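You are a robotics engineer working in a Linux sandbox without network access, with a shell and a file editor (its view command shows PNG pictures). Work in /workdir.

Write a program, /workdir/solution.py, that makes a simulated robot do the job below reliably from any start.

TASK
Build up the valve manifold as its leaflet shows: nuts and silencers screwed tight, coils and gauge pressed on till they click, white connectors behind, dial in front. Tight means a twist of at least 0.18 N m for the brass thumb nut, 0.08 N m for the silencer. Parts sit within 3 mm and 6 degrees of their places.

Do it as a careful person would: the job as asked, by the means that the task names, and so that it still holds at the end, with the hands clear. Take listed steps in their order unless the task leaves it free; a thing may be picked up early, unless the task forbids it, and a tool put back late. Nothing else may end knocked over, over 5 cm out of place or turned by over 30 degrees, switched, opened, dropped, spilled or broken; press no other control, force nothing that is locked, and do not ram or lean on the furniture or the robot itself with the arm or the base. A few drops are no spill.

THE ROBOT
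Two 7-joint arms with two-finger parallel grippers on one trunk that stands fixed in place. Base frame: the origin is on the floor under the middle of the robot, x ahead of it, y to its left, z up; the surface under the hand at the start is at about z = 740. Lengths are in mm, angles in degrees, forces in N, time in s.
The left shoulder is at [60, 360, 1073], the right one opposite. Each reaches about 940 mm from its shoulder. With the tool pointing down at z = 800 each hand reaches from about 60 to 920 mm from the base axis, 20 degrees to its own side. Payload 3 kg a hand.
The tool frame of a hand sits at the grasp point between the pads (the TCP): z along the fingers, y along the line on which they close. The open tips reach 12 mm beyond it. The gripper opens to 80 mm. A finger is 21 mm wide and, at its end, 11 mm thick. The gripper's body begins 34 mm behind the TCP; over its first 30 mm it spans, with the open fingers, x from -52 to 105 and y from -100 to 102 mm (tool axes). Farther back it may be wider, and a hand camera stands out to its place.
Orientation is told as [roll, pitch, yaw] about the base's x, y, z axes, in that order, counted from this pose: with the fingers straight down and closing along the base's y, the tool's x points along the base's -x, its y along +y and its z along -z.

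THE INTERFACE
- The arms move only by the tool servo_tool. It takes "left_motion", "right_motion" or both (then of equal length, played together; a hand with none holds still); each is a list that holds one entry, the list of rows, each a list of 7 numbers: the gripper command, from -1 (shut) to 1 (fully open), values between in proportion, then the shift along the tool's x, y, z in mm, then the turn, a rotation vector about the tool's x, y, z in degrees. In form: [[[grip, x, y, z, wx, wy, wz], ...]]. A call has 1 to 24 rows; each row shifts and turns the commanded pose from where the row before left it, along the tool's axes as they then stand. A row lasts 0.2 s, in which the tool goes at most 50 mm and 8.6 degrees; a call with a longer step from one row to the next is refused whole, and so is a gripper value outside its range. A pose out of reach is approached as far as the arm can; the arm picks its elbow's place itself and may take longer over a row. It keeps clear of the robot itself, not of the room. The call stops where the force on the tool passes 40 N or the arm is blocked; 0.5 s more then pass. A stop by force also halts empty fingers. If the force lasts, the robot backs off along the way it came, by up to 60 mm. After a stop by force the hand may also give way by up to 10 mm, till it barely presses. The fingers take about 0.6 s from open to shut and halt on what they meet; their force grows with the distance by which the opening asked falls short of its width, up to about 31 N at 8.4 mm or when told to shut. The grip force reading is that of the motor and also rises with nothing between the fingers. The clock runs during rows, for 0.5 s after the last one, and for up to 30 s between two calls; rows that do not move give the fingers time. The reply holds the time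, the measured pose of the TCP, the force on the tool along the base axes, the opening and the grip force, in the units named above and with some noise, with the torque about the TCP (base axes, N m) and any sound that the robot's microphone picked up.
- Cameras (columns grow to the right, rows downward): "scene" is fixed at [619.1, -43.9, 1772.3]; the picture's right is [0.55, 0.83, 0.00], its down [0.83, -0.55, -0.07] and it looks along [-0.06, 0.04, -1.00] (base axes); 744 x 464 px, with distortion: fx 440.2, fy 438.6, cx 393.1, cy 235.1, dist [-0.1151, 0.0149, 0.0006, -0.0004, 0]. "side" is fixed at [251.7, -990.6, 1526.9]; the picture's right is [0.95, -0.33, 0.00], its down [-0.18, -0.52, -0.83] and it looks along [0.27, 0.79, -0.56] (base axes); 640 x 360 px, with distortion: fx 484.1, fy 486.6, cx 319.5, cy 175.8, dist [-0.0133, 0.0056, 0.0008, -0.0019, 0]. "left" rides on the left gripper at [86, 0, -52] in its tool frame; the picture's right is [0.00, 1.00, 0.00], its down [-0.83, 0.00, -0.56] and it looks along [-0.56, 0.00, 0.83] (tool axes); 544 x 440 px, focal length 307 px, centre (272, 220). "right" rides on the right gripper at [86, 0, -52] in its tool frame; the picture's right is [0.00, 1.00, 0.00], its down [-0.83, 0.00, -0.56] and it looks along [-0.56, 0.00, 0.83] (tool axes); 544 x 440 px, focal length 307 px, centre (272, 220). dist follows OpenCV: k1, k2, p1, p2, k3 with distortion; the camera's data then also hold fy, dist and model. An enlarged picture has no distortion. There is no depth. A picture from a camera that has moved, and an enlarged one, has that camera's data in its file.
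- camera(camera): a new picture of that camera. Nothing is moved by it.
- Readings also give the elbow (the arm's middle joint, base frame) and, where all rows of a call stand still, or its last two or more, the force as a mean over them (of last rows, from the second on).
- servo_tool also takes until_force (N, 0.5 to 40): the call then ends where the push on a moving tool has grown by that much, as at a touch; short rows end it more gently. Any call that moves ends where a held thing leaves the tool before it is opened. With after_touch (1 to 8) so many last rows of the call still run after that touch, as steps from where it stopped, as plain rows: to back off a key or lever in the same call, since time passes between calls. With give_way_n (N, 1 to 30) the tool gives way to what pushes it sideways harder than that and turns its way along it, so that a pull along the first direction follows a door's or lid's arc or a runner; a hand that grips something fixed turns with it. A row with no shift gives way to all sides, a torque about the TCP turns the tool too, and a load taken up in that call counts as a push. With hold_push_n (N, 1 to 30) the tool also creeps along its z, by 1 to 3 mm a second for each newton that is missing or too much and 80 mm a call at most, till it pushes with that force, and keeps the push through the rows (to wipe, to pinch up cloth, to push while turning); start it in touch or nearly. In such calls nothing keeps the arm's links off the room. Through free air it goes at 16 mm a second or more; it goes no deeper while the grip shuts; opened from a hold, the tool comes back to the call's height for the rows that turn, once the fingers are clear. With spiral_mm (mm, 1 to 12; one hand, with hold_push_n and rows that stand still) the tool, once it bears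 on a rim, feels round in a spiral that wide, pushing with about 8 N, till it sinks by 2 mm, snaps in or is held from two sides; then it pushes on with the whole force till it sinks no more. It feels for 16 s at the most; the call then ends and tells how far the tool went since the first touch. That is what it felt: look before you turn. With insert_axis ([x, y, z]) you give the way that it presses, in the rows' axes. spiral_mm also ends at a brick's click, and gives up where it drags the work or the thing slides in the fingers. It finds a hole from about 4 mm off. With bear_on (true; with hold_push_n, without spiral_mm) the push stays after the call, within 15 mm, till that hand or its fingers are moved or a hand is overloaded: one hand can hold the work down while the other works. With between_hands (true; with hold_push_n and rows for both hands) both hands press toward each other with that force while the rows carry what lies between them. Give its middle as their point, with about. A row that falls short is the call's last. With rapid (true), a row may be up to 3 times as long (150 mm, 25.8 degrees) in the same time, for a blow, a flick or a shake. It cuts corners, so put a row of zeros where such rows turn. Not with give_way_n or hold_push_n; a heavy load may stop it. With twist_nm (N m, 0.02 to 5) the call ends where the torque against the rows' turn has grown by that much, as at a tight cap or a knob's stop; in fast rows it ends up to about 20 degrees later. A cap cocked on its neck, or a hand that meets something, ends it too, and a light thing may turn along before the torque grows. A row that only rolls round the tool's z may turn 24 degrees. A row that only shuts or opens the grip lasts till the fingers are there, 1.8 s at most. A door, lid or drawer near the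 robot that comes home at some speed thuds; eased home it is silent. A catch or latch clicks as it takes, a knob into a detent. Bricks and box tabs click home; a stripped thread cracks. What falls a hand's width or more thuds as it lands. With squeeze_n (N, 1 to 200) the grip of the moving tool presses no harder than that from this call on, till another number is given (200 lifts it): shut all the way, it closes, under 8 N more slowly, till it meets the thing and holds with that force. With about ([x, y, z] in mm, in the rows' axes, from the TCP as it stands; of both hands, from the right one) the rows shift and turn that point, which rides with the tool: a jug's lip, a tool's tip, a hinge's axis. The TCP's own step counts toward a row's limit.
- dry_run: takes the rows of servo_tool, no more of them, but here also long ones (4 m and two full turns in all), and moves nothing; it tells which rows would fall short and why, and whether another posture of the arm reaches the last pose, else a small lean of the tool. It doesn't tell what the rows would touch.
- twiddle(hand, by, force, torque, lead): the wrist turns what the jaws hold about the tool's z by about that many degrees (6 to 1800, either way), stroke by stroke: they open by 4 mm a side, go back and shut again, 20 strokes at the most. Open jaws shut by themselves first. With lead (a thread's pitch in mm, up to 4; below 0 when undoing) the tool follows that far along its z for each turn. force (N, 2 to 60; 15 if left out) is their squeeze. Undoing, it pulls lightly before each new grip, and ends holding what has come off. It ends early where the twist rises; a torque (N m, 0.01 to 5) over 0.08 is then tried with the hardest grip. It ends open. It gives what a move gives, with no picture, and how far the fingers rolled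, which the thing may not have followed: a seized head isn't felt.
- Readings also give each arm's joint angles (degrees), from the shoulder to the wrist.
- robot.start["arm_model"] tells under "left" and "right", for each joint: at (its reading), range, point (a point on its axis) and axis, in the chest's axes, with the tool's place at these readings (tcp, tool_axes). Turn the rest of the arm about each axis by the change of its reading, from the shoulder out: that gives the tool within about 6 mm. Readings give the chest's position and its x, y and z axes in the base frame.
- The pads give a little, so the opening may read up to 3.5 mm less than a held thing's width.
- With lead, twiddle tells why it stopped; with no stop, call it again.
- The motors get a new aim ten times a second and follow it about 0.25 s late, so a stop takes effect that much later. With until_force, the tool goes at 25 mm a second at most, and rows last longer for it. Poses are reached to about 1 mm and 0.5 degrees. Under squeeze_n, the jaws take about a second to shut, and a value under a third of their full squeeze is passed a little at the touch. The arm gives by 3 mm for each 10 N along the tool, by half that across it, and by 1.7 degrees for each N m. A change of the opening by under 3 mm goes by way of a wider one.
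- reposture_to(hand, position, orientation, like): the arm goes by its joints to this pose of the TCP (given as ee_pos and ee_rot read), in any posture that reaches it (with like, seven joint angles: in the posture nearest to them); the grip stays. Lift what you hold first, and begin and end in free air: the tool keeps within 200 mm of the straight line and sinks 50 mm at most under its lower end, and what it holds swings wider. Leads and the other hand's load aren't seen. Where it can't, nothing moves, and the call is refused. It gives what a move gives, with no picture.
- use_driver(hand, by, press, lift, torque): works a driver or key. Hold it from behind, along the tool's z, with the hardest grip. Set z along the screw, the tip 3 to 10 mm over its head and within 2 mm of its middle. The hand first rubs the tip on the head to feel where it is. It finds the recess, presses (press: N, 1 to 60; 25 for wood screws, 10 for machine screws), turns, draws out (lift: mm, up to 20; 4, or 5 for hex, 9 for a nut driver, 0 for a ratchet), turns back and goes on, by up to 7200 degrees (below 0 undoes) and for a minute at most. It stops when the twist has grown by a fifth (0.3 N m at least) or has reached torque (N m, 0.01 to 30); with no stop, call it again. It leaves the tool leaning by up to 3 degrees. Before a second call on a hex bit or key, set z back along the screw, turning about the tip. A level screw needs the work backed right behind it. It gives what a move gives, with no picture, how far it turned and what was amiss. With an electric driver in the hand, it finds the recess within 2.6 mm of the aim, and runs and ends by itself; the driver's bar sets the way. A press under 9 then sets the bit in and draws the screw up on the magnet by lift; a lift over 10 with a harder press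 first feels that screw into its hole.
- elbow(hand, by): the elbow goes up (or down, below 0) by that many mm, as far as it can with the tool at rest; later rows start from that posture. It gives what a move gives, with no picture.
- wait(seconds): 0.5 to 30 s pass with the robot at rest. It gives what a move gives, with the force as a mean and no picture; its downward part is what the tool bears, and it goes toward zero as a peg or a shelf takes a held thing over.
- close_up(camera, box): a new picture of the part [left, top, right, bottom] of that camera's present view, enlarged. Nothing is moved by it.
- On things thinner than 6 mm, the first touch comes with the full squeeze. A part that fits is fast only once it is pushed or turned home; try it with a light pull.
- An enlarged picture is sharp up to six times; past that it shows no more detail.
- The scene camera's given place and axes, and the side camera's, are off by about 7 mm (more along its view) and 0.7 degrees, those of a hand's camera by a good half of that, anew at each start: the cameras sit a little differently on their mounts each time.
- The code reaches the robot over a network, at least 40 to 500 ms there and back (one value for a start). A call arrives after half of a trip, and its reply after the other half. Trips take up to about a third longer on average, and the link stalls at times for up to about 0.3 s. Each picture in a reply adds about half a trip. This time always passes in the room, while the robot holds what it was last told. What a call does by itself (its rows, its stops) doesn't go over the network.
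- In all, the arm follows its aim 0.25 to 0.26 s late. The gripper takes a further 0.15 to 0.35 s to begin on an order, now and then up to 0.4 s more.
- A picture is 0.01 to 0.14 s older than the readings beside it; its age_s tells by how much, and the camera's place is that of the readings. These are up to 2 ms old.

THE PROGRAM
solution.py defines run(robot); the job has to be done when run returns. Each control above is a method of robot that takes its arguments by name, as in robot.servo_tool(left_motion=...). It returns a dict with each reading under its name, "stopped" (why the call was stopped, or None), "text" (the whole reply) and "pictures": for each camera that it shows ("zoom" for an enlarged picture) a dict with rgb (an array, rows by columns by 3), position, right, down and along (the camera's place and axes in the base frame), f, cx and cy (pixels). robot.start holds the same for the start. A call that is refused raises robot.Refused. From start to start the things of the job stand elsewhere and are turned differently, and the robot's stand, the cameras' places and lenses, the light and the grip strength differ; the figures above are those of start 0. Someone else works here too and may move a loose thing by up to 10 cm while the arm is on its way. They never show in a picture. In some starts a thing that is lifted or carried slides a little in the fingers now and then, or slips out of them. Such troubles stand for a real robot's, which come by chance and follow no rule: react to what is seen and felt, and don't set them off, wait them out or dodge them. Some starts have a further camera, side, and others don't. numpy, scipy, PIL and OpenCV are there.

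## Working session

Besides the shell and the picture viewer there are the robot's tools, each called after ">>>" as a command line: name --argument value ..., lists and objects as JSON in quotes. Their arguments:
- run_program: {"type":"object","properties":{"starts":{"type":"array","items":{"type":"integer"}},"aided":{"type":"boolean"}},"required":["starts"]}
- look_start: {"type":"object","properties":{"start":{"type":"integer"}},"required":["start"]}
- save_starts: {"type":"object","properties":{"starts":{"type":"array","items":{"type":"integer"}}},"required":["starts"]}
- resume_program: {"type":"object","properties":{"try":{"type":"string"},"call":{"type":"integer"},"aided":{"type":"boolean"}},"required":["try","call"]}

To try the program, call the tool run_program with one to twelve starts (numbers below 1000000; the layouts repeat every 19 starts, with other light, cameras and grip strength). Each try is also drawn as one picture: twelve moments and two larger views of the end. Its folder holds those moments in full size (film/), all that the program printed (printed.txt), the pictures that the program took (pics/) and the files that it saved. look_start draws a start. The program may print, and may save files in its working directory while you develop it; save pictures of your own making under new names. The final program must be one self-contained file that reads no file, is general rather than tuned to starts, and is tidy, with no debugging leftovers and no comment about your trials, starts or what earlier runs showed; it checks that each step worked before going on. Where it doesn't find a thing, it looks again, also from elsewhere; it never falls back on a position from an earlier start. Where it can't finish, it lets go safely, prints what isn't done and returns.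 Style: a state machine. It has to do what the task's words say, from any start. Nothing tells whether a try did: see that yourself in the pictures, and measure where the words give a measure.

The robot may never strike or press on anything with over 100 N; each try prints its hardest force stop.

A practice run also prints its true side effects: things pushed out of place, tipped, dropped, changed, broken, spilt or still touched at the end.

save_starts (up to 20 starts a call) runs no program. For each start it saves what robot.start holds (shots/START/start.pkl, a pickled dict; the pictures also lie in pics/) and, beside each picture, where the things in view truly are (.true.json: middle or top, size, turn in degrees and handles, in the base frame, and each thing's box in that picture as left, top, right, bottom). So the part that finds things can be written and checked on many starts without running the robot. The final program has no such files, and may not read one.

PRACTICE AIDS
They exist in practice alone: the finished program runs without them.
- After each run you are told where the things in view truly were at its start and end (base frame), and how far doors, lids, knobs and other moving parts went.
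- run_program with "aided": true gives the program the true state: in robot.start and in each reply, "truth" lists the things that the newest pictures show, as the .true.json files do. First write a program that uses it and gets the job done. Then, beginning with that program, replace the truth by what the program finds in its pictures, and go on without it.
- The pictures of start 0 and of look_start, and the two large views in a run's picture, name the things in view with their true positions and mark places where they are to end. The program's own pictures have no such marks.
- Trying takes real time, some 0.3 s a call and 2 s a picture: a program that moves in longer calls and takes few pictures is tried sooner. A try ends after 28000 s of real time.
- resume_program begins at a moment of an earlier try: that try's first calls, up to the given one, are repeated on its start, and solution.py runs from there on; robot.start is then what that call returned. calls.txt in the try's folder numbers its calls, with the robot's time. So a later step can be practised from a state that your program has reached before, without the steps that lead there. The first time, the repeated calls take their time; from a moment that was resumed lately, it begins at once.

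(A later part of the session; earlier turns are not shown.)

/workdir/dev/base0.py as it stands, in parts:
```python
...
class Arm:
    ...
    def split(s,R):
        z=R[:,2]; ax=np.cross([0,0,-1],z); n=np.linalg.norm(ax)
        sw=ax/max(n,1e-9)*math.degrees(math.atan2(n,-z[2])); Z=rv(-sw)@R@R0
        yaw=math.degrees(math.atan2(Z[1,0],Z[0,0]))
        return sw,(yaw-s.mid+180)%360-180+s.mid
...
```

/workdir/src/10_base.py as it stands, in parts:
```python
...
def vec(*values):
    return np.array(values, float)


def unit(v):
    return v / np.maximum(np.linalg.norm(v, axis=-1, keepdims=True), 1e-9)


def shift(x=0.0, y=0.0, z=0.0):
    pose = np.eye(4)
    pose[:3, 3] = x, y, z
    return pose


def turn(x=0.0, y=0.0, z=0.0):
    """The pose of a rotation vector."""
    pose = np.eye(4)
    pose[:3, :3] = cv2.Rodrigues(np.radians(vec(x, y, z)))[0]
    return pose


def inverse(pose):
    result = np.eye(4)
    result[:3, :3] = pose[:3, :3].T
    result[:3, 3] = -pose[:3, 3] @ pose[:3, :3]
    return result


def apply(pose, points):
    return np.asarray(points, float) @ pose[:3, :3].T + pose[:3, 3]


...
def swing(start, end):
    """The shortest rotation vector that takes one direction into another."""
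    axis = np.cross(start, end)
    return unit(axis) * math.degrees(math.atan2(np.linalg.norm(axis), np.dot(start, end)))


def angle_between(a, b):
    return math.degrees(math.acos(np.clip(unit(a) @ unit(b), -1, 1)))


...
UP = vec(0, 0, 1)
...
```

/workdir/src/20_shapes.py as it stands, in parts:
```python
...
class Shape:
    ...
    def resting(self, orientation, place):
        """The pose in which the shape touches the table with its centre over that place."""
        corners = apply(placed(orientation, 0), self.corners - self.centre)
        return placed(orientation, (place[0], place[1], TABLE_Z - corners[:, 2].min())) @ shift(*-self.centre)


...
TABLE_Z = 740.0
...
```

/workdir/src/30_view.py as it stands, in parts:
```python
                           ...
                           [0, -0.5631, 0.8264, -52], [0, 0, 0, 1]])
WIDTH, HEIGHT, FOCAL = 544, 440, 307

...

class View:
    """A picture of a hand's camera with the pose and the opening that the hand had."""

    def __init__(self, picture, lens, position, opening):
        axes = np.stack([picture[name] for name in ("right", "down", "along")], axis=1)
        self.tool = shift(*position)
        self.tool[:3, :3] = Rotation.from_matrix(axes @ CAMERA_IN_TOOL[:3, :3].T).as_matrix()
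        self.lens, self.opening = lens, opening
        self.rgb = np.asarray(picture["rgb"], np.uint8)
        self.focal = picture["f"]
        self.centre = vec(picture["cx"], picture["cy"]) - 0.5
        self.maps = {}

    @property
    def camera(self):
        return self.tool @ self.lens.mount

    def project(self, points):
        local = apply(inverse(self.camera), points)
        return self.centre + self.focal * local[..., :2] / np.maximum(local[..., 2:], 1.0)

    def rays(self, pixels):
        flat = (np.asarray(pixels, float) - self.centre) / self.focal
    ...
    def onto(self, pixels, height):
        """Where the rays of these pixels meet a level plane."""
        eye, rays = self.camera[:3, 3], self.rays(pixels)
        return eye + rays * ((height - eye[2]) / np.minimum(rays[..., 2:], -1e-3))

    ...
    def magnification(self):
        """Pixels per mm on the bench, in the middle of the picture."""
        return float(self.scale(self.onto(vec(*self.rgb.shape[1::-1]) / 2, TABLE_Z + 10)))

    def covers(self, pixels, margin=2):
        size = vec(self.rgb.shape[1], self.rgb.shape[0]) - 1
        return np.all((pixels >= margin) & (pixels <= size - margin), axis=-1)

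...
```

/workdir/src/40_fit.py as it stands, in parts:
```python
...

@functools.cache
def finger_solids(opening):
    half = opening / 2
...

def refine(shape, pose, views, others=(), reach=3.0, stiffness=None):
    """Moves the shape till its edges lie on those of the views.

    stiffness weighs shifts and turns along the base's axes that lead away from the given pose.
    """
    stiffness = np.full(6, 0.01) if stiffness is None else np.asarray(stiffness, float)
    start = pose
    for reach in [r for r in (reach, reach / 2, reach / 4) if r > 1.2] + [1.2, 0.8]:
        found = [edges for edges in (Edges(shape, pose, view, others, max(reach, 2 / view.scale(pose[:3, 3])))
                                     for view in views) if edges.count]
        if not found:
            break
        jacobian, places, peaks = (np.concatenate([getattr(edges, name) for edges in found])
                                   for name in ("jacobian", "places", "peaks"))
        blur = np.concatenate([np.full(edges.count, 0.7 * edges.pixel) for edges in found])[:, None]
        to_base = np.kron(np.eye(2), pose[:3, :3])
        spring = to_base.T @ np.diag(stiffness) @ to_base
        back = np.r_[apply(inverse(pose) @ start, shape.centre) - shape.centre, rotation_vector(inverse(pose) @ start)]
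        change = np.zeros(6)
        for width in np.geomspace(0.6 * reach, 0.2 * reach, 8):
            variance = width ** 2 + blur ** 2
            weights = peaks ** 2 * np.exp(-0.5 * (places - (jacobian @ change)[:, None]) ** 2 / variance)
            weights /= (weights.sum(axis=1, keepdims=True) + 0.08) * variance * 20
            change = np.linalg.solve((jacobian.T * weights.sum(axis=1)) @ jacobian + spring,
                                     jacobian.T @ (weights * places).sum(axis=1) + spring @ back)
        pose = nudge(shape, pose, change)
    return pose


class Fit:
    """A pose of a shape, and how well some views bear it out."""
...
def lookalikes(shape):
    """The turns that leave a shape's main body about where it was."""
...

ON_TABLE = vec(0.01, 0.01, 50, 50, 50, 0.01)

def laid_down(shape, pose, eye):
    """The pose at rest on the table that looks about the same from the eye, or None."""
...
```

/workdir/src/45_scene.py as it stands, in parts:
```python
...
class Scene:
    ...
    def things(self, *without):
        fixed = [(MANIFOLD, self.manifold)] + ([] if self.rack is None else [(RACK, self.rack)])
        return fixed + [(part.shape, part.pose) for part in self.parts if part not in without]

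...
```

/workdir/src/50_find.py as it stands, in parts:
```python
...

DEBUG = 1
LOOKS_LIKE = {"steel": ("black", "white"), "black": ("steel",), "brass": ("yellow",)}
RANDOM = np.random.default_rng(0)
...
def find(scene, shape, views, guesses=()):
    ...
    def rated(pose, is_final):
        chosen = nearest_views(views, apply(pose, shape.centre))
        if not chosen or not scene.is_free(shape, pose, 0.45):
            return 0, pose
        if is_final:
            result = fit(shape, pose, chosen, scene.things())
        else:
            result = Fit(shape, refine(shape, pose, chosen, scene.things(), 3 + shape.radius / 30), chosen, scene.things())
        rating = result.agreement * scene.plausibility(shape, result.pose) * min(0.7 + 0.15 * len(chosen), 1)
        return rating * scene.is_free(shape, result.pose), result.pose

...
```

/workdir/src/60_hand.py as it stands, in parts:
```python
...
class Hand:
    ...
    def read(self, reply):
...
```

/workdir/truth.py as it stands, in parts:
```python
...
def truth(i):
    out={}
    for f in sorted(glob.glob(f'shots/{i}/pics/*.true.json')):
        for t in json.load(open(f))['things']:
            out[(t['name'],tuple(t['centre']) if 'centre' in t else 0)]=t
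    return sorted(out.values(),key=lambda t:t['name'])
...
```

```bash
cd /workdir && cat dev/env.py dev/m0.py dev/m4.py dev/m6.py dev/e5.py dev/t_find.py dev/fake.py dev/showv.py; cat truth.py | head -60
```

```text
import pickle,time,glob,json,os,sys
for f in sorted(glob.glob('/workdir/src/*.py')): exec(compile(open(f).read(),f,'exec'))
np.set_printoptions(precision=2,suppress=True,linewidth=200)
def unpack(d,lens):
    v=View.__new__(View); v.__dict__.update(d); v.lens=lens; v.maps={}; return v
def loadrun(path):
    d=pickle.load(open(path,'rb')); L={}
    for s,m in d['mounts'].items(): L[s]=Lens(); L[s].mount=m
    for k in ('survey','close','cal'): d[k]=[unpack(x,L[s]) for s,x in d.get(k,[])]
    d['lens']=L; return d
def draw(im,view,shape,pose,others=(),col=None,sc=1):
    e=Edges(shape,pose,view,others,1.2)
    if not e.count: return
    uv=(view.project(apply(pose,shape.points[e.index]))+.5)*sc-.5
    for (u,v),s in zip(uv,e.support()):
        cv2.circle(im,(int(u*16),int(v*16)),14,col or ((0,255,0) if s>.3 else (255,0,255)),-1,cv2.LINE_AA,4)
def crop(im,view,P,span,size=320,sc=1):
    u,v=view.project(P)*sc; r=span/2*view.scale(P)*sc; k=size/2/r
    return cv2.warpAffine(im,np.array([[k,0,size/2-u*k],[0,k,size/2-v*k]]),(size,size),flags=cv2.INTER_CUBIC)
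def shot(view,items,P,span,size=320,label='',others=()):
    sc=max(1,size/(span*view.scale(P))); im=cv2.resize(view.rgb,None,fx=sc,fy=sc,interpolation=cv2.INTER_CUBIC)
    for s,p in items: draw(im,view,s,p,others,sc=sc)
    im=crop(im,view,P,span,size,sc); cv2.putText(im,label,(3,13),0,.45,(255,255,0),1); return im
def sheet(ims,cols,f='/tmp/a.png'):
    ims=list(ims); ims+=[ims[0]*0]*(-len(ims)%cols)
    cv2.imwrite(f,np.vstack([np.hstack(ims[i:i+cols]) for i in range(0,len(ims),cols)])[:,:,::-1])
KIND={'valve gasket':'gasket','blanking block':'block','clamp bar':'bar','solenoid coil':'coil','brass thumb nut':'nut'}
def truepose(t):
    k=KIND.get(t['name'],t['name']); s=SHAPES[k]
    return k,shift(*t['centre'])@turn(z=t.get('yaw',-90)+90)@shift(*-s.centre)

def agreement(*a): return (round(Fit(*a).agreement,2),)
import pickle,time
np.set_printoptions(precision=2,suppress=True,linewidth=200)
LOG=[]; VIEWS={}
def note(*a):
    LOG.append(' '.join(str(x) for x in a)); open('log.txt','w').write('\n'.join(LOG)+'\n')
def extra(h): return [l for l in h.text.split('\n') if l.strip() and not l.startswith(('left_','right_','chest','t:','left joints','right joints'))]
def keep(name,h,v,**kw):
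    VIEWS[name]=(h.side,{k:x for k,x in v.__dict__.items() if k not in('lens','maps')},kw); return v
def pp(p): return f'{p[:3,3]} r{rotation_vector(p)}'
KIND={'valve gasket':'gasket','blanking block':'block','clamp bar':'bar','solenoid coil':'coil','brass thumb nut':'nut'}
def truepose(t):
    k=KIND.get(t['name'],t['name']); s=SHAPES[k]
    return k,shift(*t['centre'])@turn(z=t.get('yaw',-90)+90)@shift(*-s.centre)
park=lambda h: placed(tool_down(),vec(450,400*h.outward,1000))
def calibrate(robot):
    hands=[Hand(robot,s) for s in ('right','left')]
    hands[1].move(park(hands[1]))
    h=hands[0]; h.move(placed(tool_down(0,12),vec(540,-60,1000)))
    first=h.look()
    sc,frame=match_manifold(first,shift(630,0,TABLE_Z+MANIFOLD_HEIGHT),(130,200),np.arange(-20,20.1,1.5))
    S=[]
    for h in hands:
        o=h.outward; T=frame[:3,3]
        h.lens.gain=colour_gain(h.look())
        for yaw,pitch,d,off in ((0,25,190,(0,85*o,0)),(0,10,190,(0,-85*o,0)),(0,20,150,(0,0,0)),(15*o,-15,125,(0,0,0)),(-90*o,10,160,(0,0,0)),(-150*o,0,150,(0,0,0))):
            p=h.facing(T+off,d,tool_down(yaw,pitch))
            if not h.reaches(p): note('noreach'); continue
            h.move(p); a=h.pose; h.play(h.still(2))
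            v=h.look(T,150); sc,f=match_manifold(v,frame,(20,20),np.arange(-3,3.1,1)); P=port_pixels(v,f)
            note('cal',h.side,p[:3,3],'err',round(distance(a,p),2),round(distance(a,h.pose),2),len(P))
            if len(P)>=6: S.append((v,P))
        frame,err=adjust(S,frame); note(pp(frame),round(err,2))
        h.move(shift(z=80)@h.aim,park(h))
    return hands,frame
def save(hands,frame): pickle.dump(dict(frame=frame,mounts={h.side:h.lens.mount for h in hands},gains={h.side:h.lens.gain for h in hands},views=VIEWS),open('data.pkl','wb'))
def locate(h,k,P,orient,name):
    s=SHAPES[k]; c=apply(P,s.centre); V=[]
    for j,p in enumerate((h.facing(c,190,orient@turn(y=12)),placed(orient,c+vec(0,0,55)))):
        h.move(p); V.append(keep(f'{name}_{j}',h,h.look(c,2.4*s.radius+20)))
    Q=refine(s,P,V,reach=4); note(name,'fit',pp(Q),'d',pp(inverse(P)@Q),agreement(s,Q,V)); VIEWS[f'{name}_1'][2].update(k=k,pose=Q); return Q
def pick(h,k,P,G,wide,name,beyond=0):
    s=SHAPES[k]; g=P@G
    h.move(g@shift(z=-35),grip=wide); h.move(g@shift(z=-6)); h.settle(g@shift(z=-6),.6)
    note(name,'touch',h.feel(g@shift(z=beyond),2.5,1.5),pp(inverse(g)@h.pose))
    h.set_grip(0); H=inverse(h.pose)@P; H[1,3]=0
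    note(name,'grip',h.opening,h.squeeze,h.force,pp(inverse(g)@h.pose),extra(h))
    h.move(shift(z=90)@g,step=20); note(name,'lift',h.opening,h.squeeze,h.force,extra(h))
    v=h.look(apply(h.pose@H,s.centre),2.4*s.radius+20); Q=refine(s,v.tool@H,[v],reach=3); H2=inverse(v.tool)@Q; note(name,'inhand',pp(H),'->',pp(inverse(H)@H2),agreement(s,Q,[v])); keep(f'{name}_held',h,v,k=k,pose=Q)
    return H
def put(h,k,H,target,above,name,force=4,beyond=2):
    s=SHAPES[k]; goal=target@inverse(H); a=shift(z=above)@goal
    h.move(shift(z=90)@goal,a); e=pp(inverse(a)@h.pose); h.settle(a,.4); note(name,'pre',e,'settled',pp(inverse(a)@h.pose))
    keep(f'{name}_above',h,h.look(apply(h.pose@H,s.centre),2.4*s.radius+20),k=k,pose=h.pose@H)
    note(name,'insert',h.feel(shift(z=-beyond)@goal,force,1.5),pp(inverse(target)@h.pose@H),h.force,extra(h)[1:])
    return goal
def check(h,k,target,name,frame):
    s=SHAPES[k]; c=apply(target,s.centre); h.move(shift(z=70)@h.pose,step=15); V=[]
    for j,p in enumerate((h.facing(c,150,tool_down(0,0)),h.facing(c,150,tool_down(-70*h.outward,-10)))):
        h.move(placed(p,(*p[:2,3],max(p[2,3],870))),grip=80); V.append(keep(f'{name}_placed{j}',h,h.look(c,2.4*s.radius+30)))
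    Q=refine(s,target,V,reach=4); note(name,'PLACED',pp(inverse(frame)@Q),agreement(s,Q,V))
    for j in (0,1): VIEWS[f'{name}_placed{j}'][2].update(k=k,pose=Q)
    h.move(placed(tool_down(),(*h.aim[:2,3],920)))
def state(hands,frame,name):
    pickle.dump(dict(frame=frame,hands=[(h.lens.mount,h.lens.gain,h.aim,h.grip,h.shoulder) for h in hands]),open(f'state_{name}.pkl','wb')); note('STATE',name,hands[0].robot.n)
class Count:
    def __init__(s,r): s.r=r; s.n=0; s.start=r.start; s.Refused=r.Refused
    def __getattr__(s,a):
        def f(**k): s.n+=1; return getattr(s.r,a)(**k)
        return f
def travel(h,p,**k):
    z=875
    h.move(placed(h.aim,(*h.aim[:2,3],max(z,h.aim[2,3]))),placed(p,(*p[:2,3],max(z,p[2,3]))),p,**k)
def run(robot):
    robot=Count(robot)
    hands,frame=calibrate(robot); R,L=hands; F=frame
    sc=Scene(frame); sc.rack=shift(780,-45,758); sc.leaflet=shift(830,2,740)@turn(y=18)
    for t in {tuple(t['centre']):t for t in robot.start['truth']}.values(): sc.parts.append(Part(*truepose(t)))
    sc.parts.append(Part('gauge',shift(780,15,758)))
    seats=[('gasket',shift(0,y,0),4,11) for y in STATIONS]+[(k,shift(0,y,2),2,9) for k,y in zip(('blue valve','yellow valve','block','red valve'),STATIONS)]+[('bar',shift(-16,0,26),0,21)]+[('nut',shift(-16,y,34),0,13) for y in (86,-86)]+[('coil',shift(14,y,26),6,21) for y in (54,18,-54)]+[('gauge',shift(8,127,0),0,16),('silencer',shift(12,-124,0),0,13),('silencer',shift(12,-170,0),0,13)]
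    last=None
    try:
      for i,(k,S,drop,above) in enumerate(seats):
        p=[q for q in sc.parts if q.kind==k and q.seat is None][0]; s=p.shape; n=f'{i}{k[:4]}'
        pl=best_plan(sc,hands,p,[F@S],drop); h=pl.hand
        if last not in (None,h): travel(last,park(last))
        last=h; V=[]
        a=placed(tool_down(0,-5),p.centre+vec(-25,40*h.outward,140))
        for j,q in enumerate((a,shift(z=65)@pl.pick)):
            travel(h,q,grip=80 if j==0 else max(50,pl.grasp.opening)) if j==0 else h.move(shift(z=50)@q,q,grip=max(50,pl.grasp.opening))
            V.append(keep(f'{n}_{j}',h,h.look(p.centre,2.4*s.radius+20)))
        P=refine(s,p.pose,V,sc.things(p),reach=4)
        if k in ('nut','silencer'): P=placed(p.pose,P[:3,3])
        note(n,'fit d',pp(inverse(p.pose)@P),agreement(s,P,V)); VIEWS[f'{n}_1'][2].update(k=k,pose=P)
        if k!='gasket': P=placed(turn(z=heading(P[:3,0])),P[:3,3])
        p.pose=P; pl=best_plan(sc,[h],p,[F@S],drop); g=pl.pick
        note(n,h.side,'cost',round(pl.cost,1),'G',pp(pl.grasp.pose),pl.grasp.width)
        h.move(g@shift(z=-45),g@shift(z=-8),grip=pl.grasp.opening,step=15)
        note(n,'touch',h.feel(g@shift(z=1 if k=='gasket' else 0),2.5,1.5),pp(inverse(g)@h.pose))
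        h.set_grip(0); H=inverse(h.pose)@pl.start; H[1,3]-=apply(H,s.centre)[1]
        note(n,'grip',h.opening,h.squeeze,h.force,extra(h))
        h.move(shift(z=25)@g,step=6); h.move(shift(z=90)@g,step=20); h.play(h.still(4)); note(n,'lift',h.opening,h.squeeze,h.force,extra(h))
        v=h.look(apply(h.pose@H,s.centre),2.4*s.radius+20); Q=refine(s,v.tool@H,[v],reach=4); H2=inverse(v.tool)@Q; note(n,'inhand',pp(inverse(H)@H2),agreement(s,Q,[v])); keep(f'{n}_held',h,v,k=k,pose=Q)
        if k in('bar','gauge','silencer','nut'):
            o=hands[h is R]; c=apply(h.pose@H,s.centre)
            q=o.facing(c,230,turn(z=-90*o.outward)@tool_down(0,-42))
            if k!='bar' and o.reaches(q) and (c[1]-F[1,3])*h.outward<220:
                try: travel(o,shift(y=60*o.outward)@q); keep(f'{n}_side',o,o.look(c,70),k=k,pose=h.pose@H)
                except Trouble as e: note(e)
                o.move(park(o))
        if k=='bar': H=H2
        T=pl.target; goal=T@inverse(H); a=shift(z=above)@goal
        travel(h,a); h.settle(a,.6)
        keep(f'{n}_above',h,h.look(apply(h.pose@H,s.centre),2.4*s.radius+20),k=k,pose=h.pose@H)
        note(n,'insert',h.feel(shift(z=-1.5)@goal,4,1.5),pp(inverse(T)@h.pose@H),h.force,extra(h)[1:])
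        state(hands,frame,n)
        if k in('coil','gauge'):
            h.aim=h.pose.copy(); note(n,'press',h.feel(shift(z=-10)@goal,22,1),pp(inverse(T)@h.pose@H),h.force,extra(h))
        if k in('nut','silencer'):
            for j in range(4):
                r=robot.twiddle(hand=h.side,by=1800,lead=1.0,torque=0.25 if k=='nut' else .12); h.read(r); note(n,'twiddle',r['t'],pp(inverse(T)@h.pose@H),h.opening,extra(h))
                if r['stopped'] or 'twist' in r['text']: break
            h.aim=h.pose.copy(); h.grip=pl.grasp.width+8
        else: h.set_grip(pl.grasp.width+3); note(n,'open',h.opening,h.force,extra(h))
        c=apply(T,s.centre); h.move(shift(z=30)@h.aim,step=8); V=[]
        for j,q in enumerate((h.facing(c,190,tool_down(0,0)),h.facing(c,190,tool_down(-70*h.outward,-10)))):
            travel(h,placed(q,(*q[:2,3],max(q[2,3],875))),**(dict(grip=80) if j else {})); V.append(keep(f'{n}_placed{j}',h,h.look(c,2.4*s.radius+30)))
        Q=refine(s,T,V,sc.things(p),reach=4); note(n,'PLACED',pp(inverse(F@S)@Q),agreement(s,Q,V))
        for j in (0,1): VIEWS[f'{n}_placed{j}'][2].update(k=k,pose=Q)
        p.pose=T; p.seat=1
    finally: save(hands,frame)
import base64
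def travel(h,p,**k):
    z=875
    h.move(placed(h.aim,(*h.aim[:2,3],max(z,h.aim[2,3]))),placed(p,(*p[:2,3],max(z,p[2,3]))),p,**k)
def roll(h,by,step,**o):
    n=math.ceil(abs(by)/step); a=h.aim
    h.play([[h.grip/40-1,0,0,0,0,0,by/n]]*n,**o)
    if not h.stopped: h.aim=a@turn(z=by)
def yawof(h): return h.lean_and_roll(h.pose)[1]
def height(h,k,T,n):
    v=keep(n,h,h.look(apply(T,SHAPES[k].centre),70)); best=None
    for z in (0,3,6):
        Q=refine(SHAPES[k],shift(z=z)@T,[v],reach=2.5,stiffness=[3,3,.001,3,3,3]); a=agreement(SHAPES[k],Q,[v])[0]
        if best is None or a>best[0]: best=a,Q
    VIEWS[n][2].update(k=k,pose=best[1]); return round(best[1][2,3]-T[2,3],2),round(best[0],2)
def screw(h,k,T,n,width,tcp,hi,lo,stop_at,strokes=14):
    z=6.7; total=0
    for i in range(strokes):
        h.set_grip(width+6); 
        roll(h,yawof(h)-hi,22)
        z,a=height(h,k,T,f'{n}_s{i}')
        note(n,'stroke',i,'total',round(total),'z',z,a,'t',[l for l in h.text.split('\n') if l.startswith('t:')])
        if z<stop_at: return False
        h.settle(placed(tool_down(hi),T[:3,3]+(0,0,tcp+z-.4)),.5,2)
        h.set_grip(0,squeeze_n=12); y0=yawof(h)
        roll(h,hi-lo,20,twist_nm=.08); total+=y0-yawof(h); note('   ',round(y0-yawof(h)),h.opening,h.squeeze,h.force,h.torque,extra(h))
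        if h.stopped and 'torque' in h.stopped or h.stopped and 'twist' in h.stopped: return True
def tighten(h,n,goal):
    h.set_grip(0,squeeze_n=200); note(n,'hard',h.squeeze,h.torque)
    for i in range(14):
        roll(h,5,2.5); h.play(h.still(2)); note(n,'tight',round(yawof(h),1),h.torque,h.force,extra(h))
        if abs(h.torque[2])>goal: break
def run(robot):
    robot=Count(robot); hands,frame=calibrate(robot); R,L=hands; F=frame
    sc=Scene(frame); sc.rack=shift(780,-45,758); sc.leaflet=shift(830,2,740)@turn(y=18)
    for k,c,y in (('yellow valve',(797,-227,740),21),('nut',(647,-240,740),0),('coil',(675,-149,740),6),('coil',(706,-211,740),19),('coil',(726,-256,740),-13),('silencer',(780,-45,762),0),('silencer',(780,-97,762),0),('gauge',(780,15,758),0)): sc.parts.append(Part(k,shift(*c)@turn(z=y)))
    seats={5:('yellow valve',shift(0,18,0),2,9),11:('coil',shift(14,18,24),6,21),14:('gauge',shift(8,127,0),0,16),15:('silencer',shift(12,-170,0),0,13),10:('nut',shift(-16,-86,34),0,13)}
    last=None
    try:
      for i,(k,S,drop,above) in seats.items():
        p=[q for q in sc.parts if q.kind==k and q.seat is None][0]; s=p.shape; n=f'{i}{k[:4]}'
        pl=best_plan(sc,hands,p,[F@S],drop); h=pl.hand
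        if last not in (None,h): travel(last,park(last))
        last=h; V=[]
        a=placed(tool_down(0,-8),p.centre+vec(-35,30*h.outward,140))
        for j,q in enumerate((a,shift(z=65)@pl.pick)):
            travel(h,q,grip=80 if j==0 else max(50,pl.grasp.opening)) if j==0 else h.move(shift(z=50)@q,q,grip=max(50,pl.grasp.opening))
            V.append(keep(f'{n}_{j}',h,h.look(p.centre,2.4*s.radius+20)))
        P=refine(s,p.pose,V,sc.things(p),reach=4)
        if k in ('nut','silencer'): P=placed(p.pose,P[:3,3])
        note(n,'fit d',pp(inverse(p.pose)@P),agreement(s,P,V)); VIEWS[f'{n}_1'][2].update(k=k,pose=P)
        if k!='gasket': P=placed(turn(z=heading(P[:3,0])),P[:3,3])
        p.pose=P; pl=best_plan(sc,[h],p,[F@S],drop); g=pl.pick
        note(n,h.side,'cost',round(pl.cost,1),'G',pp(pl.grasp.pose),pl.grasp.width)
        h.move(g@shift(z=-45),g@shift(z=-8),grip=pl.grasp.opening,step=15)
        note(n,'touch',h.feel(g@shift(z=1 if k=='gasket' else 0),2.5,1.5),pp(inverse(g)@h.pose))
        h.set_grip(0,squeeze_n=200); H=inverse(h.pose)@pl.start; H[1,3]-=apply(H,s.centre)[1]*(k!='coil')
        note(n,'grip',h.opening,h.squeeze,h.force,extra(h))
        h.move(shift(z=25)@g,step=6); h.move(shift(z=90)@g,step=20); h.play(h.still(4)); note(n,'lift',h.opening,h.squeeze,h.force,extra(h))
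        v=h.look(apply(h.pose@H,s.centre),2.4*s.radius+20); Q=refine(s,v.tool@H,[v],reach=4); H2=inverse(v.tool)@Q; note(n,'inhand',pp(inverse(H)@H2),agreement(s,Q,[v])); keep(f'{n}_held',h,v,k=k,pose=Q)
        if i in(11,14,15):
            o=hands[h is R]; h0=h.aim; travel(h,placed(tool_down(90*h.outward),vec(600,60*h.outward,880))); c=apply(h.pose@H,s.centre)
            q=o.facing(c,230,turn(z=-90*o.outward)@tool_down(0,-52))
            try: travel(o,shift(y=60*o.outward)@q); keep(f'{n}_side',o,o.look(c,70),k=k,pose=h.pose@H)
            except Trouble as e: note(e)
            o.move(park(o))
        T=pl.target; goal=T@inverse(H); a=shift(z=above)@goal
        travel(h,a); h.settle(a,.6)
        keep(f'{n}_above',h,h.look(apply(h.pose@H,s.centre),2.4*s.radius+20),k=k,pose=h.pose@H)
        note(n,'insert',h.feel(shift(z=-1.5)@goal,4,1.5),pp(inverse(T)@h.pose@H),h.force,extra(h)[1:])
        state(hands,frame,n)
        if k in('coil','gauge'):
            note(n,'press',h.feel(shift(z=-10)@goal,22,1),pp(inverse(T)@h.pose@H),h.force,extra(h))
            keep(f'{n}_pressed',h,h.look(apply(h.pose@H,s.centre),2.4*s.radius+20),k=k,pose=T)
        h.stopped=None
        if k=='nut':
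            if screw(h,k,F@S,'n2',26,18,205,-85,-6,16): tighten(h,'n2',.25)
            h.set_grip(34)
        elif k=='silencer':
            if screw(h,k,F@S,n,22,36,205,-85,-8): tighten(h,n,.12)
            h.set_grip(30)
        else: h.set_grip(pl.grasp.width+3); note(n,'open',h.opening,h.force,extra(h))
        c=apply(T,s.centre); h.move(shift(z=30)@h.aim,step=8); V=[]
        for j,q in enumerate((h.facing(c,190,tool_down(0,0)),h.facing(c,190,tool_down(-70*h.outward,-10)))):
            travel(h,placed(q,(*q[:2,3],max(q[2,3],875))),**(dict(grip=80) if j else {})); V.append(keep(f'{n}_placed{j}',h,h.look(c,2.4*s.radius+30)))
        Q=refine(s,T,V,sc.things(p),reach=4); note(n,'PLACED',pp(inverse(F@S)@Q),agreement(s,Q,V))
        for j in (0,1): VIEWS[f'{n}_placed{j}'][2].update(k=k,pose=Q)
        p.pose=T; p.seat=1
    finally: save(hands,frame)
import pickle,time
np.set_printoptions(precision=2,suppress=True,linewidth=200)
def run(robot):
    t0=time.time()
    hands=[Hand(robot,s) for s in ('right','left')]
    park=lambda h: placed(tool_down(),vec(430,400*h.outward,1020))
    hands[1].move(park(hands[1]))
    h=hands[0]; h.move(placed(tool_down(0,12),vec(540,-60,1000)))
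    first=h.look()
    sc,frame=match_manifold(first,shift(630,0,TABLE_Z+MANIFOLD_HEIGHT),(130,200),np.arange(-20,20.1,1.5))
    things=list({tuple(t['centre']):t for t in robot.start['truth']}.values())
    sil=[t for t in things if t['name']=='silencer']; g=max(sil,key=lambda t:t['centre'][1])['centre']
    things=sorted(things+[dict(name='gauge',centre=[g[0],g[1]+55,785])],key=lambda t:t['centre'][1])
    S=[]; survey=[]; close=[]
    for h in hands:
        o=h.outward; T=frame[:3,3]
        for yaw,pitch,d,off in ((0,8,190,(0,80*o,0)),(0,8,190,(0,-80*o,0)),(15*o,-18,150,(0,0,0)),(-90*o,12,170,(0,0,0)),(-150*o,0,170,(0,0,0))):
            p=h.facing(T+off,d,tool_down(yaw,pitch))
            if not h.reaches(p): print('noreach',h.side,yaw,pitch)
            try: h.move(p)
            except Trouble as e: print(e,[l for l in h.text.split('\n') if not l.startswith(('left_','right_','chest','t:','left joints','right joints'))])
            v=h.look(T,150); sc,f=match_manifold(v,frame,(20,20),np.arange(-3,3.1,1)); P=port_pixels(v,f)
            if len(P)>=6: S.append((v,P))
            else: print('few',len(P),sc)
        frame,err=adjust(S,frame); print(frame[:3,3],round(heading(frame[:3,0]),2),round(err,2),end=' ')
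        T=frame[:3,3]
        for x,y,pitch in ((0,80,10),(100,80,0),(110,240,0),(0,240,10)):
            p=placed(tool_down(0,pitch),vec(T[0]+x,T[1]+y*o,990))
            while not h.reaches(p): p=shift(-10)@p
            try: h.move(p)
            except Trouble as e: print(e,[l for l in h.text.split('\n') if not l.startswith(('left_','right_','chest','t:','left joints','right joints'))])
            survey.append((h.side,h.look()))
        for t in things:
            c=vec(*t['centre'])
            if (c[1]-T[1]>-30)!=(o>0): continue
            for pitch,dx in ((0,0),(0,-20),(-10,-30),(-15,-50),(-20,-70),(-25,-90)):
                p=placed(tool_down(0,pitch),vec(c[0]+dx,c[1],860))
                if h.reaches(p): break
            h.move(p); close.append((h.side,h.look(c,200 if t['name']=='clamp bar' else 110)))
        h.move(park(h))
    pack=lambda s,v: (s,{k:x for k,x in v.__dict__.items() if k!='lens'})
    pickle.dump(dict(frame=frame,mounts={h.side:h.lens.mount for h in hands},first=pack('right',first),survey=[pack(*x) for x in survey],things=things,close=[pack(*x) for x in close],cal=[pack('right' if v.lens is hands[0].lens else 'left',v) for v,_ in S]),open('data.pkl','wb'))
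    print('real',time.time()-t0)
exec(open('/workdir/dev/env.py').read())
WANT={'blue valve':1,'yellow valve':1,'red valve':1,'block':1,'gasket':4,'nut':2,'rack':1,'coil':3,'gauge':1,'silencer':2,'bar':1}
ims=[]
for st in map(int,sys.argv[1:]):
    d=loadrun(f'/workdir/runs/008_start{st}/data.pkl'); F=d['frame']; V=d['survey']
    for L in d['lens'].values(): L.gain=colour_gain([v for v in V if v.lens is L][0],F)
    t0=time.time(); sc=Scene(F); sc.leaflet=find_leaflet(F,V); print(st,'leaflet',(inverse(F)@sc.leaflet)[0,3].round(),round(time.time()-t0,1))
    T=[(KIND.get(t['name'],t['name']),t) for t in d['things']]
    for k,n in WANT.items():
        t0=time.time(); s=RACK if k=='rack' else SHAPES[k]; got=0
        g=[sc.rack@shift(*h) for h in RACK_HOLES] if k in('gauge','silencer') and sc.rack is not None else []
        for pose in itertools.islice(find(sc,s,V,g),n):
            got+=1
            if k=='rack': sc.rack=pose; print('  rack',(inverse(F)@pose)[:3,3],rotation_vector(pose),round(time.time()-t0,1)); continue
            p=Part(k,pose); sc.parts.append(p)
            t=min((t for kk,t in T if kk==k),key=lambda t:np.linalg.norm(p.centre-t['centre']))
            e=p.centre-t['centre']; print('  ',k[:6],e.round(1),'yaw',round((heading(pose[:3,0])-t.get('yaw',-90)-90+180)%360-180),'tilt',round(angle_between(pose[:3,2],UP)),t.get('tilt'),round(time.time()-t0,1),'s','<<<' if np.linalg.norm(e)>3 and k!='gauge' else '')
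        if got<n: print('MISSING',k)
class FakeHand(Hand):
    def __init__(s,side):
        s.side=side; s.outward=1 if side=='left' else -1; s.shoulder=vec(60,360*s.outward,1073)
HANDS=[FakeHand('right'),FakeHand('left')]
def scene0():
    sys.path.insert(0,'/workdir'); import truth
    sc=Scene(shift(610,2,772)); sc.rack=shift(780,-45,758); sc.leaflet=shift(830,2,740)@turn(y=18)
    for t in truth.truth(0):
        k,p=truepose(t); sc.parts.append(Part(k,p))
    sc.parts.append(Part('gauge',shift(780,15,758))); return sc
exec(open('/workdir/dev/env.py').read())
d=pickle.load(open(sys.argv[1]+'/data.pkl','rb')); L={}
for s,m in d['mounts'].items(): L[s]=Lens(); L[s].mount=m; L[s].gain=d['gains'][s]
import re
pat=sys.argv[2] if len(sys.argv)>2 else '.'; size=int(sys.argv[3]) if len(sys.argv)>3 else 400
ims=[]
for n,(s,x,kw) in d['views'].items():
    if not re.search(pat,n): continue
    v=unpack(x,L[s]); im=v.rgb.copy()
    if 'pose' in kw: draw(im,v,SHAPES[kw['k']],kw['pose'])
    im=cv2.resize(im[::-1,::-1],(size,int(size*440/544)),interpolation=cv2.INTER_AREA); cv2.putText(im,n,(3,14),0,.5,(255,255,0),1); ims.append(im)
sheet(ims,int(sys.argv[4]) if len(sys.argv)>4 else 4)
import json,glob
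def truth(i):
    out={}
    for f in sorted(glob.glob(f'shots/{i}/pics/*.true.json')):
        for t in json.load(open(f))['things']:
            out[(t['name'],tuple(t['centre']) if 'centre' in t else 0)]=t
    return sorted(out.values(),key=lambda t:t['name'])
if __name__=='__main__':
    for i in range(19):
        print('---',i)
        for t in truth(i):
            ex={k:v for k,v in t.items() if k not in('name','centre','size','yaw','tilt','foot_top_z','box')}
            print(t['name'][:14],[int(v) for v in t['centre']],int(t['yaw']),t['tilt'] or '', ex or '',end=' | ')
        print()
```

View /workdir/start0/pics/000_scene.png

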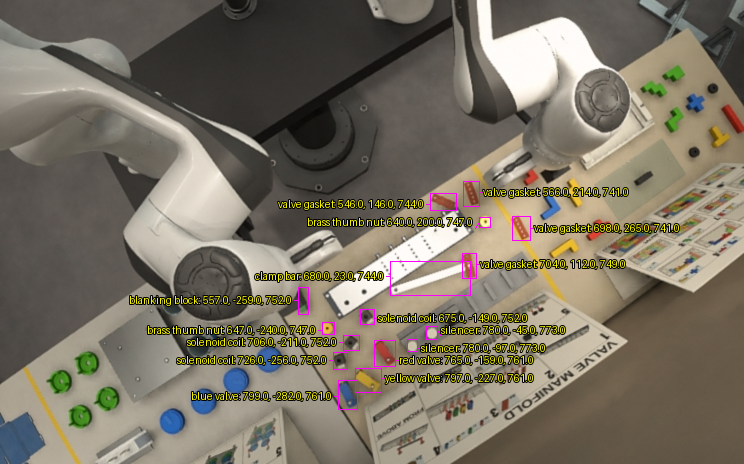

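```bash
cd /workdir && python - <<'E'
import truth
for i in range(19):
    out=[]
    for t in truth.truth(i):
        if t['tilt'] or (t['name']=='valve gasket' and t['centre'][2]>741.5) or (t['name']=='clamp bar' and t['centre'][2]>744.5) or t['centre'][1]<-380 or t['centre'][0]>825:
            out.append(f"{t['name'].split()[-1][:5]}{[int(v) for v in t['centre']]}t{t['tilt']}")
    print(i,' '.join(out))
E
ls runs | tail -8; ls runs/020*; sed -n 1,200p runs/020*/log.txt | cut -c1-220 | grep -v '^cal' | head -90
```

```text
0 gaske[546, 146, 744]t6 gaske[704, 112, 749]t0
1 silen[776, -134, 758]t44 gaske[703, -68, 749]t0
2 gaske[693, 144, 746]t10
3 gaske[721, 205, 748]t21 gaske[666, 80, 744]t8
4 gaske[727, 92, 748]t5 gaske[746, 164, 743]t13 gaske[759, 74, 750]t29
5 nut[651, -318, 748]t3 silen[820, -232, 751]t90 gaske[702, 48, 749]t16 gaske[818, 33, 744]t13 gaske[719, 91, 745]t10
6 valve[828, -318, 761]t0 valve[835, -206, 761]t0 silen[830, -95, 773]t0 silen[830, -147, 773]t0 gaske[729, 62, 748]t15 valve[831, -265, 761]t0
7 nut[591, 78, 748]t3 gaske[731, -37, 744]t6 gaske[696, -142, 746]t9 gaske[698, 36, 746]t9
8 gaske[808, 227, 751]t28 gaske[696, 133, 749]t0
9 gaske[714, 21, 749]t16
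10 gaske[682, 236, 749]t0 gaske[684, 301, 749]t17 gaske[790, 204, 750]t12
11 valve[840, -203, 761]t0 silen[843, 30, 773]t0 silen[844, -22, 773]t0 coil[846, -97, 752]t0 gaske[740, 176, 749]t0 gaske[760, 151, 748]t13
12 gaske[741, 67, 753]t0 gaske[657, 107, 747]t12 gaske[799, 10, 745]t14
13 block[852, -358, 752]t0 gaske[799, 27, 753]t0
14 nut[649, -266, 748]t4 bar[595, 161, 746]t0 valve[839, -193, 761]t0 silen[830, -95, 773]t0 silen[830, -147, 773]t0 gaske[849, 61, 752]t17
15 valve[842, -364, 761]t0 silen[829, -143, 773]t0 silen[830, -195, 773]t0 coil[688, -388, 752]t0 gaske[797, 106, 749]t39 valve[826, -312, 761]t0
16 gaske[559, 97, 748]t3
17 bar[683, 70, 746]t0 gaske[769, 150, 753]t0
18 gaske[812, 100, 753]t0 gaske[708, 132, 748]t14
016_start0
017_start19
017_start38
017_start57
018_start57
019_start38
020_start38
020_start57
runs/020_start38:
calls.txt
data.pkl
film
film.png
log.txt
pics
printed.txt
solution.py
state_10nut.pkl
state_11coil.pkl
state_14gaug.pkl
state_15sile.pkl
state_5yell.pkl

runs/020_start57:
calls.txt
data.pkl
film
film.png
log.txt
pics
printed.txt
solution.py
state_10nut.pkl
state_11coil.pkl
state_14gaug.pkl
state_15sile.pkl
state_5yell.pkl
[610.07   1.93 772.26] r[0.   0.   0.01] 0.08
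[610.04   1.93 772.02] r[0. 0. 0.] 0.07
5yell fit d [ 1.52 -0.17 -1.89] r[-0.95 -1.04  0.18] (0.5366722871413984, 1.0)
5yell right cost 1.9 G [-12.21   0.    28.77] r[  0.  172.5   0. ] 20
5yell touch False [-0.97  1.11  0.91] r[-0.03  0.2  -0.21]
5yell grip 19.1 30.3 [-0.7  0.   0.5] []
5yell lift 19.1 30.0 [-0.1  0.8 -0.7] []
5yell inhand [0.64 0.02 0.69] r[ 0.39 -0.89  0.01] (0.5103537186574029, 0.6013986013986014)
5yell insert True [ 1.25  0.41 -1.51] r[-0.1  -0.   -0.23] [-0.2 -1.1  0.4] []
STATE 5yell 66
5yell open 23.2 [ 0.2 -0.3 -0.3] []
5yell PLACED [-0.05  0.51  0.28] r[-1.91 -0.03  0.43] (0.5061361427591459, 1.0)
11coil fit d [-2.79 -0.19 -1.89] r[0.39 0.69 0.12] (0.5007512572783273, 1.0)
11coil right cost 0.1 G [ 4.  0. 19.] r[  0. 180.   0.] 22
11coil touch False [ 1.79 -0.56 -0.79] r[-0.2   0.1  -0.18]
11coil grip 21.2 30.2 [-0.4 -0.1 -0.8] []
11coil lift 21.2 30.1 [-0.1 -0.3  0.3] []
11coil inhand [ 0.61 -0.66  0.9 ] r[ 0.19  0.02 -0.09] (0.5737832343725857, 0.7692307692307693)
11coil insert True [ 0.14  0.76 17.28] r[-0.2  -0.2  -0.18] [ 0.2 -0.3  1.4] []
STATE 11coil 98
11coil press False [ 1.66  0.81 -1.51] r[0.   0.   0.42] [-5.5 -4.6 15.3] []
11coil open 25.2 [-0.1 -0.2 -0.5] []
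11coil PLACED [0.44 1.13 0.22] r[-3.24  0.58  0.3 ] (0.5462315436275503, 1.0)
14gaug fit d [-0.1   0.67  2.  ] r[ 1.65  1.79 -0.03] (0.4696091401697615, 1.0)
14gaug left cost 0.8 G [-6.  0. 38.] r[  0. 180.   0.] 40
14gaug touch False [ 0.3  -0.07  0.3 ] r[-0.1  0.1 -0. ]
14gaug grip 38.2 29.9 [-0.2  0.1 -0.3] []
14gaug lift 38.2 30.4 [ 0.3 -0.2  0.9] []
14gaug inhand [ 1.5  -0.44  0.54] r[-0.59 -0.6   1.37] (0.5569840317351515, 0.7346938775510204)
14gaug insert True [-0.46 -0.34  1.  ] r[-0.1  -0.1   0.19] [0.9 0.9 1.2] []
STATE 14gaug 135
14gaug press False [ 0.17 -0.04  0.05] r[-0.1  -0.6   0.19] [-2.4  2.7 21. ] ['heard: snap']
14gaug open 43.1 [0.  0.  0.9] []
14gaug PLACED [0.86 1.28 0.83] r[ 2.21 -0.81  1.51] (0.5038315978569353, 1.0)
15sile fit d [-0.6   0.95  1.4 ] r[0. 0. 0.] (0.2286099398744801, 1.0)
15sile right cost 0.1 G [-0.  0. 28.] r[  0. 180.   0.] 21.4
15sile touch False [ 0.92 -0.33 -0.1 ] r[-0.2 -0.2  0.4]
15sile grip 20.7 29.6 [-1.  -0.2  0.2] []
15sile lift 20.7 29.6 [-0.7 -0.3  0.6] []
15sile inhand [-3.1   0.32  0.33] r[ 0.87  0.18 -0.22] (0.24184093111081922, 0.6463414634146342)
15sile insert True [-0.47  0.13  6.49] r[ 0.1 -0.  -0.1] [-0.5 -1.   0.5] []
STATE 15sile 169
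15sile stroke 0 total 0 z 3.7 0.11 t ['t: 331.8']
    290 21.5 10.3 [ 0.6  2.9 -3.9] [ 0.   -0.01  0.  ] []
15sile stroke 1 total 290 z 3.18 0.1 t ['t: 345.5']
    290 21.1 10.8 [0.2 1.2 0.5] [-0.03 -0.02 -0.04] []
15sile stroke 2 total 580 z 1.79 0.12 t ['t: 359.0']
    290 21.5 10.2 [-0.4  0.1 -0.3] [-0.03  0.04 -0.01] []
15sile stroke 3 total 870 z 2.44 0.09 t ['t: 372.5']
    209 21.2 10.4 [ 0.  -0.9 -1.3] [0.   0.01 0.02] ['stopped in row 13 (right hand): the torque grew by the amount asked; the commanded pose is now the measured one']
15sile hard 28.7 [-0.01 -0.01  0.03]
15sile tight -8.8 [-0.06 -0.03  0.13] [ 0.3 -0.6 -0.4] []
15sile PLACED [-0.38  0.75  2.45] r[ 1.59 -0.83 15.13] (0.20604197387130163, 1.0)
10nut fit d [-0.44  0.26 -0.1 ] r[0. 0. 0.] (0.5207145678179047, 1.0)
10nut right cost 0.4 G [-0.   0.  14.5] r[180.   0.   0.] 25.4
10nut touch False [-0.28  0.2   0.5 ] r[ 0.1 -0.1 -0.2]
10nut grip 24.4 30.6 [-0.5  0.6 -0.2] []
10nut lift 24.4 29.6 [-1.3  0.4 -0.4] []
10nut inhand [-1.2  -0.03 -0.66] r[-0.03  0.18 -0.49] (0.6868001089454294, 0.68)
10nut insert True [ 0.19 -0.15  6.48] r[-0.2  0.1  0.1] [ 0.6  0.9 -0.7] []
STATE 10nut 224
n2 stroke 0 total 0 z 6.11 0.64 t ['t: 432.6']
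    290 24.3 12.1 [-2.  -2.5  1.6] [-0.05  0.08 -0.05] []
n2 stroke 1 total 290 z 5.22 0.63 t ['t: 446.2']
    290 24.8 10.7 [-3.9 -0.2  0. ] [ 0.04  0.03 -0.01] []
n2 stroke 2 total 580 z 3.85 0.62 t ['t: 460.0']
    290 24.6 10.0 [-4.5 -2.   0. ] [ 0.   -0.06 -0.04] []
n2 stroke 3 total 871 z 3.42 0.63 t ['t: 474.0']
    290 25.1 10.4 [-2.1 -2.6 -0.6] [-0.03  0.01  0.  ] []
n2 stroke 4 total 1161 z 2.81 0.64 t ['t: 486.4']
    290 24.6 11.6 [1.4 6.5 0.4] [ 0.02 -0.01 -0.02] []
n2 stroke 5 total 1451 z 1.99 0.63 t ['t: 501.4']
    290 25.2 11.6 [ 2.8  2.1 -0.4] [ 0.   -0.04  0.03] []
n2 stroke 6 total 1742 z 1.38 0.61 t ['t: 515.3']
    290 24.6 11.6 [ 1.3  2.4 -0.1] [ 0.01 -0.03  0.  ] []
n2 stroke 7 total 2032 z 0.34 0.62 t ['t: 530.0']
    157 24.4 10.2 [0.2 0.6 0.2] [ 0.01 -0.03  0.02] ['stopped in row 9 (right hand): the torque grew by the amount asked; the commanded pose is now the measured one']
n2 hard 28.3 [0.   0.02 0.01]
n2 tight 43.0 [ 0.01 -0.02  0.14] [-0.5  1.3 -0.1] []
n2 tight 37.9 [0.01 0.01 0.27] [0.3 0.5 0.3] []
10nut PLACED [-0.11 -0.04 -0.08] r[  -1.36   -0.65 -149.9 ] (0.5698952807215467, 1.0)
[610.06   1.96 772.51] r[ 0.    0.   -0.05] 0.08
[610.08   2.02 772.04] r[ 0.    0.   -0.07] 0.1
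5yell fit d [ 1.47 -0.2  -1.64] r[-1.   -1.04  0.03] (0.517515284617135, 1.0)
5yell right cost 1.9 G [-12.21   0.    28.77] r[  0.  172.5   0. ] 20
5yell touch False [-0.17 -1.19 -0.25] r[ 0.11 -0.1   0.04]
5yell grip 19.2 23.4 [0.6 0.7 0.2] []
5yell lift 19.2 22.8 [ 0.1 -0.5 -1.7] []
5yell inhand [0.54 0.02 0.45] r[-0.02 -0.96 -0.3 ] (0.5287773618072261, 0.5804195804195804)
5yell insert False [ 0.67  0.47 -0.93] r[-0.    0.2   0.11] [ 0.  -0.2 -0.7] []
```

```bash
cd /workdir && cp -r src /tmp/src_bak && df -h . | tail -1 && python - <<'E'
import re
def sub(f,a,b,n=1):
    s=open(f).read(); assert s.count(a)>=1,(f,a); open(f,'w').write(s.replace(a,b) if n==0 else s.replace(a,b,n))
f='src/30_view.py'
s=open(f).read()
a=s.index('class View:'); b=s.index('    @property\n    def camera')
s=s[:a]+'''class View:
    """What a hand's camera takes in at a pose and an opening of the hand, with the picture if there is one."""

    def __init__(self, lens, tool, opening, picture=None):
        self.lens, self.tool, self.opening = lens, tool, opening
        self.focal, self.size, self.centre = FOCAL, PICTURE_SIZE, PICTURE_SIZE / 2 - 0.5
        self.maps = {}
        if picture is not None:
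            self.rgb = np.asarray(picture["rgb"], np.uint8)
            self.focal, self.size = picture["f"], vec(*self.rgb.shape[1::-1])
            self.centre = vec(picture["cx"], picture["cy"]) - 0.5

'''+s[b:]
s=s.replace("WIDTH, HEIGHT, FOCAL = 544, 440, 307","PICTURE_SIZE, FOCAL = vec(544, 440), 307")
s=s.replace("self.onto(vec(*self.rgb.shape[1::-1]) / 2, TABLE_Z + 10)","self.onto(self.size / 2, TABLE_Z + 10)")
s=s.replace('''        size = vec(self.rgb.shape[1], self.rgb.shape[0]) - 1
        return np.all((pixels >= margin) & (pixels <= size - margin), axis=-1)''','''        return np.all((pixels >= margin) & (pixels <= self.size - 1 - margin), axis=-1)''')
open(f,'w').write(s)

f='src/50_find.py'
sub(f,"DEBUG = 1\n","")
s=open(f).read(); s=re.sub(r" *if DEBUG:.*\n","",s); open(f,'w').write(s)
sub(f,"result = fit(shape, pose, chosen, scene.things())","result = fit(shape, pose, chosen, scene.things(), scene.floors(shape, pose))")

f='src/40_fit.py'
sub(f,'''def refine(shape, pose, views, others=(), reach=3.0, stiffness=None):
    """Moves the shape till its edges lie on those of the views.

    stiffness weighs shifts and turns along the base's axes that lead away from the given pose.
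    """
    stiffness = np.full(6, 0.01) if stiffness is None else np.asarray(stiffness, float)
    start = pose
''','''def refine(shape, pose, views, others=(), reach=3.0, stiffness=FREE, frame=None):
    """Moves the shape till its edges lie on those of the views.

    stiffness weighs the shifts and turns that lead away from the given pose, along the axes
    of the frame, or else along those of the base and about the shape's centre.
    """
    start = pose
    frame = shift(*apply(pose, shape.centre)) if frame is None else frame
    lever = np.cross(np.eye(3), apply(inverse(pose), frame[:3, 3]) - shape.centre).T
    to_frame = np.kron(np.eye(2), (inverse(frame) @ pose)[:3, :3])
    to_frame[:3, 3:] = to_frame[:3, :3] @ np.radians(lever)
    spring = to_frame.T @ np.diag(stiffness) @ to_frame
''')
sub(f,'''        to_base = np.kron(np.eye(2), pose[:3, :3])
        spring = to_base.T @ np.diag(stiffness) @ to_base
''','')
s=open(f).read()
a=s.index('ON_TABLE = ')
s=s[:a]+'''def laid_down(shape, pose, eye, floor):
    """The pose at rest that looks about the same from the eye, or None.

    The shape stands upright with its origin at the floor's height, or without one lies on the table.
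    """
    up = min(shape.rests @ pose[:3, :3].T, key=lambda rest: angle_between(rest, UP)) if floor is None else pose[:3, 2]
    centre = apply(pose, shape.centre)
    level = shape.resting(turn(*swing(up, UP)) @ pose, centre)
    if floor is not None:
        level[2, 3] = floor
    rise = apply(level, shape.centre)[2] - centre[2]
    if angle_between(up, UP) > 9 or not -5 < rise < 8:
        return None
    return shift(*(rise * (centre - eye)[:2] / (centre - eye)[2])) @ level


def fit(shape, pose, views, others, floors):
    """The best fit near a pose; it also tries the shape turned round, and at rest on the table or a floor."""
    pose = refine(shape, pose, views, others)
    turned = [Fit(shape, pose @ change, views, others) for change in lookalikes(shape)]
    fits = []
    for option in sorted(turned, key=lambda option: -option.merit)[:1 + len(turned) // 8]:
        free = refine(shape, option.pose, views, others, 2.0)
        if apply(free, shape.corners)[:, 2].min() > TABLE_Z - 1.5:
            fits.append(Fit(shape, free, views, others))
        for floor in (None, *floors):
            level = laid_down(shape, free, views[-1].camera[:3, 3], floor)
            if level is not None:
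                fits.append(Fit(shape, refine(shape, level, views, others, 2.0, LEVEL), views, others))
                fits[-1].merit *= 1.07
    return max(fits, key=lambda option: option.merit, default=Fit(shape, pose, (), others))


def fit_held(shape, pose, view, contact):
    """The best fit of a part that may have slid down between the pads, or swivelled about their contact."""
    closing = view.tool[:3, 1]
    sideways = unit(np.cross(closing, UP))
    frame = shift(*apply(view.tool, contact))
    frame[:3, :3] = np.stack([sideways, closing, np.cross(sideways, closing)], axis=1)
    options = []
    for slide, angle in itertools.product((0, -3, 3, 7, 11), (0, -10, 10, -22, 22)):
        start = frame @ shift(z=-slide) @ turn(y=angle) @ inverse(frame) @ pose
        result = Fit(shape, refine(shape, start, [view], (), 3.0, BETWEEN_PADS, frame), [view])
        options.append((result.agreement * (1 - 0.012 * abs(slide) - 0.006 * abs(angle) - 0.05 * bool(options)), result))
    return max(options, key=lambda option: option[0])[1]


'''
s=s.replace('''@functools.cache
def finger_solids''','''FREE = vec(0.01, 0.01, 0.01, 0.01, 0.01, 0.01)
LEVEL = vec(0.01, 0.01, 50, 50, 50, 0.01)
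BETWEEN_PADS = vec(10, 5, 0.1, 5, 0.5, 5)


@functools.cache
def finger_solids''')
open(f,'w').write(s)
E
grep -rn "short\|out of reach" runs/*/log.txt runs/*/printed.txt runs/*/calls.txt 2>/dev/null | cut -c1-330 | head -12; sed -n 1,12p runs/020_start38/calls.txt | cut -c1-200; ls runs/020_start38/pics | head -5; du -sh runs
```

```text
/dev/vda        252G  2.2G   79G   3% /
runs/005_start0/printed.txt:41:right hand would fall short: row 1, 2 (row 1: the arm is stretched; short by 119.0 mm and 0.0 degrees; no clear posture reaches the last pose from here)
1 2.9 s servo_tool
2 5.4 s servo_tool
3 5.6 s camera
4 6.5 s camera
5 8.8 s servo_tool
6 9.9 s servo_tool
7 10.1 s close_up
8 12.9 s servo_tool
9 14.0 s servo_tool
10 14.2 s close_up
11 16.6 s servo_tool
12 17.7 s servo_tool
000_left.json
000_left.png
000_right.json
000_right.png
000_scene.json
735M	runs
```

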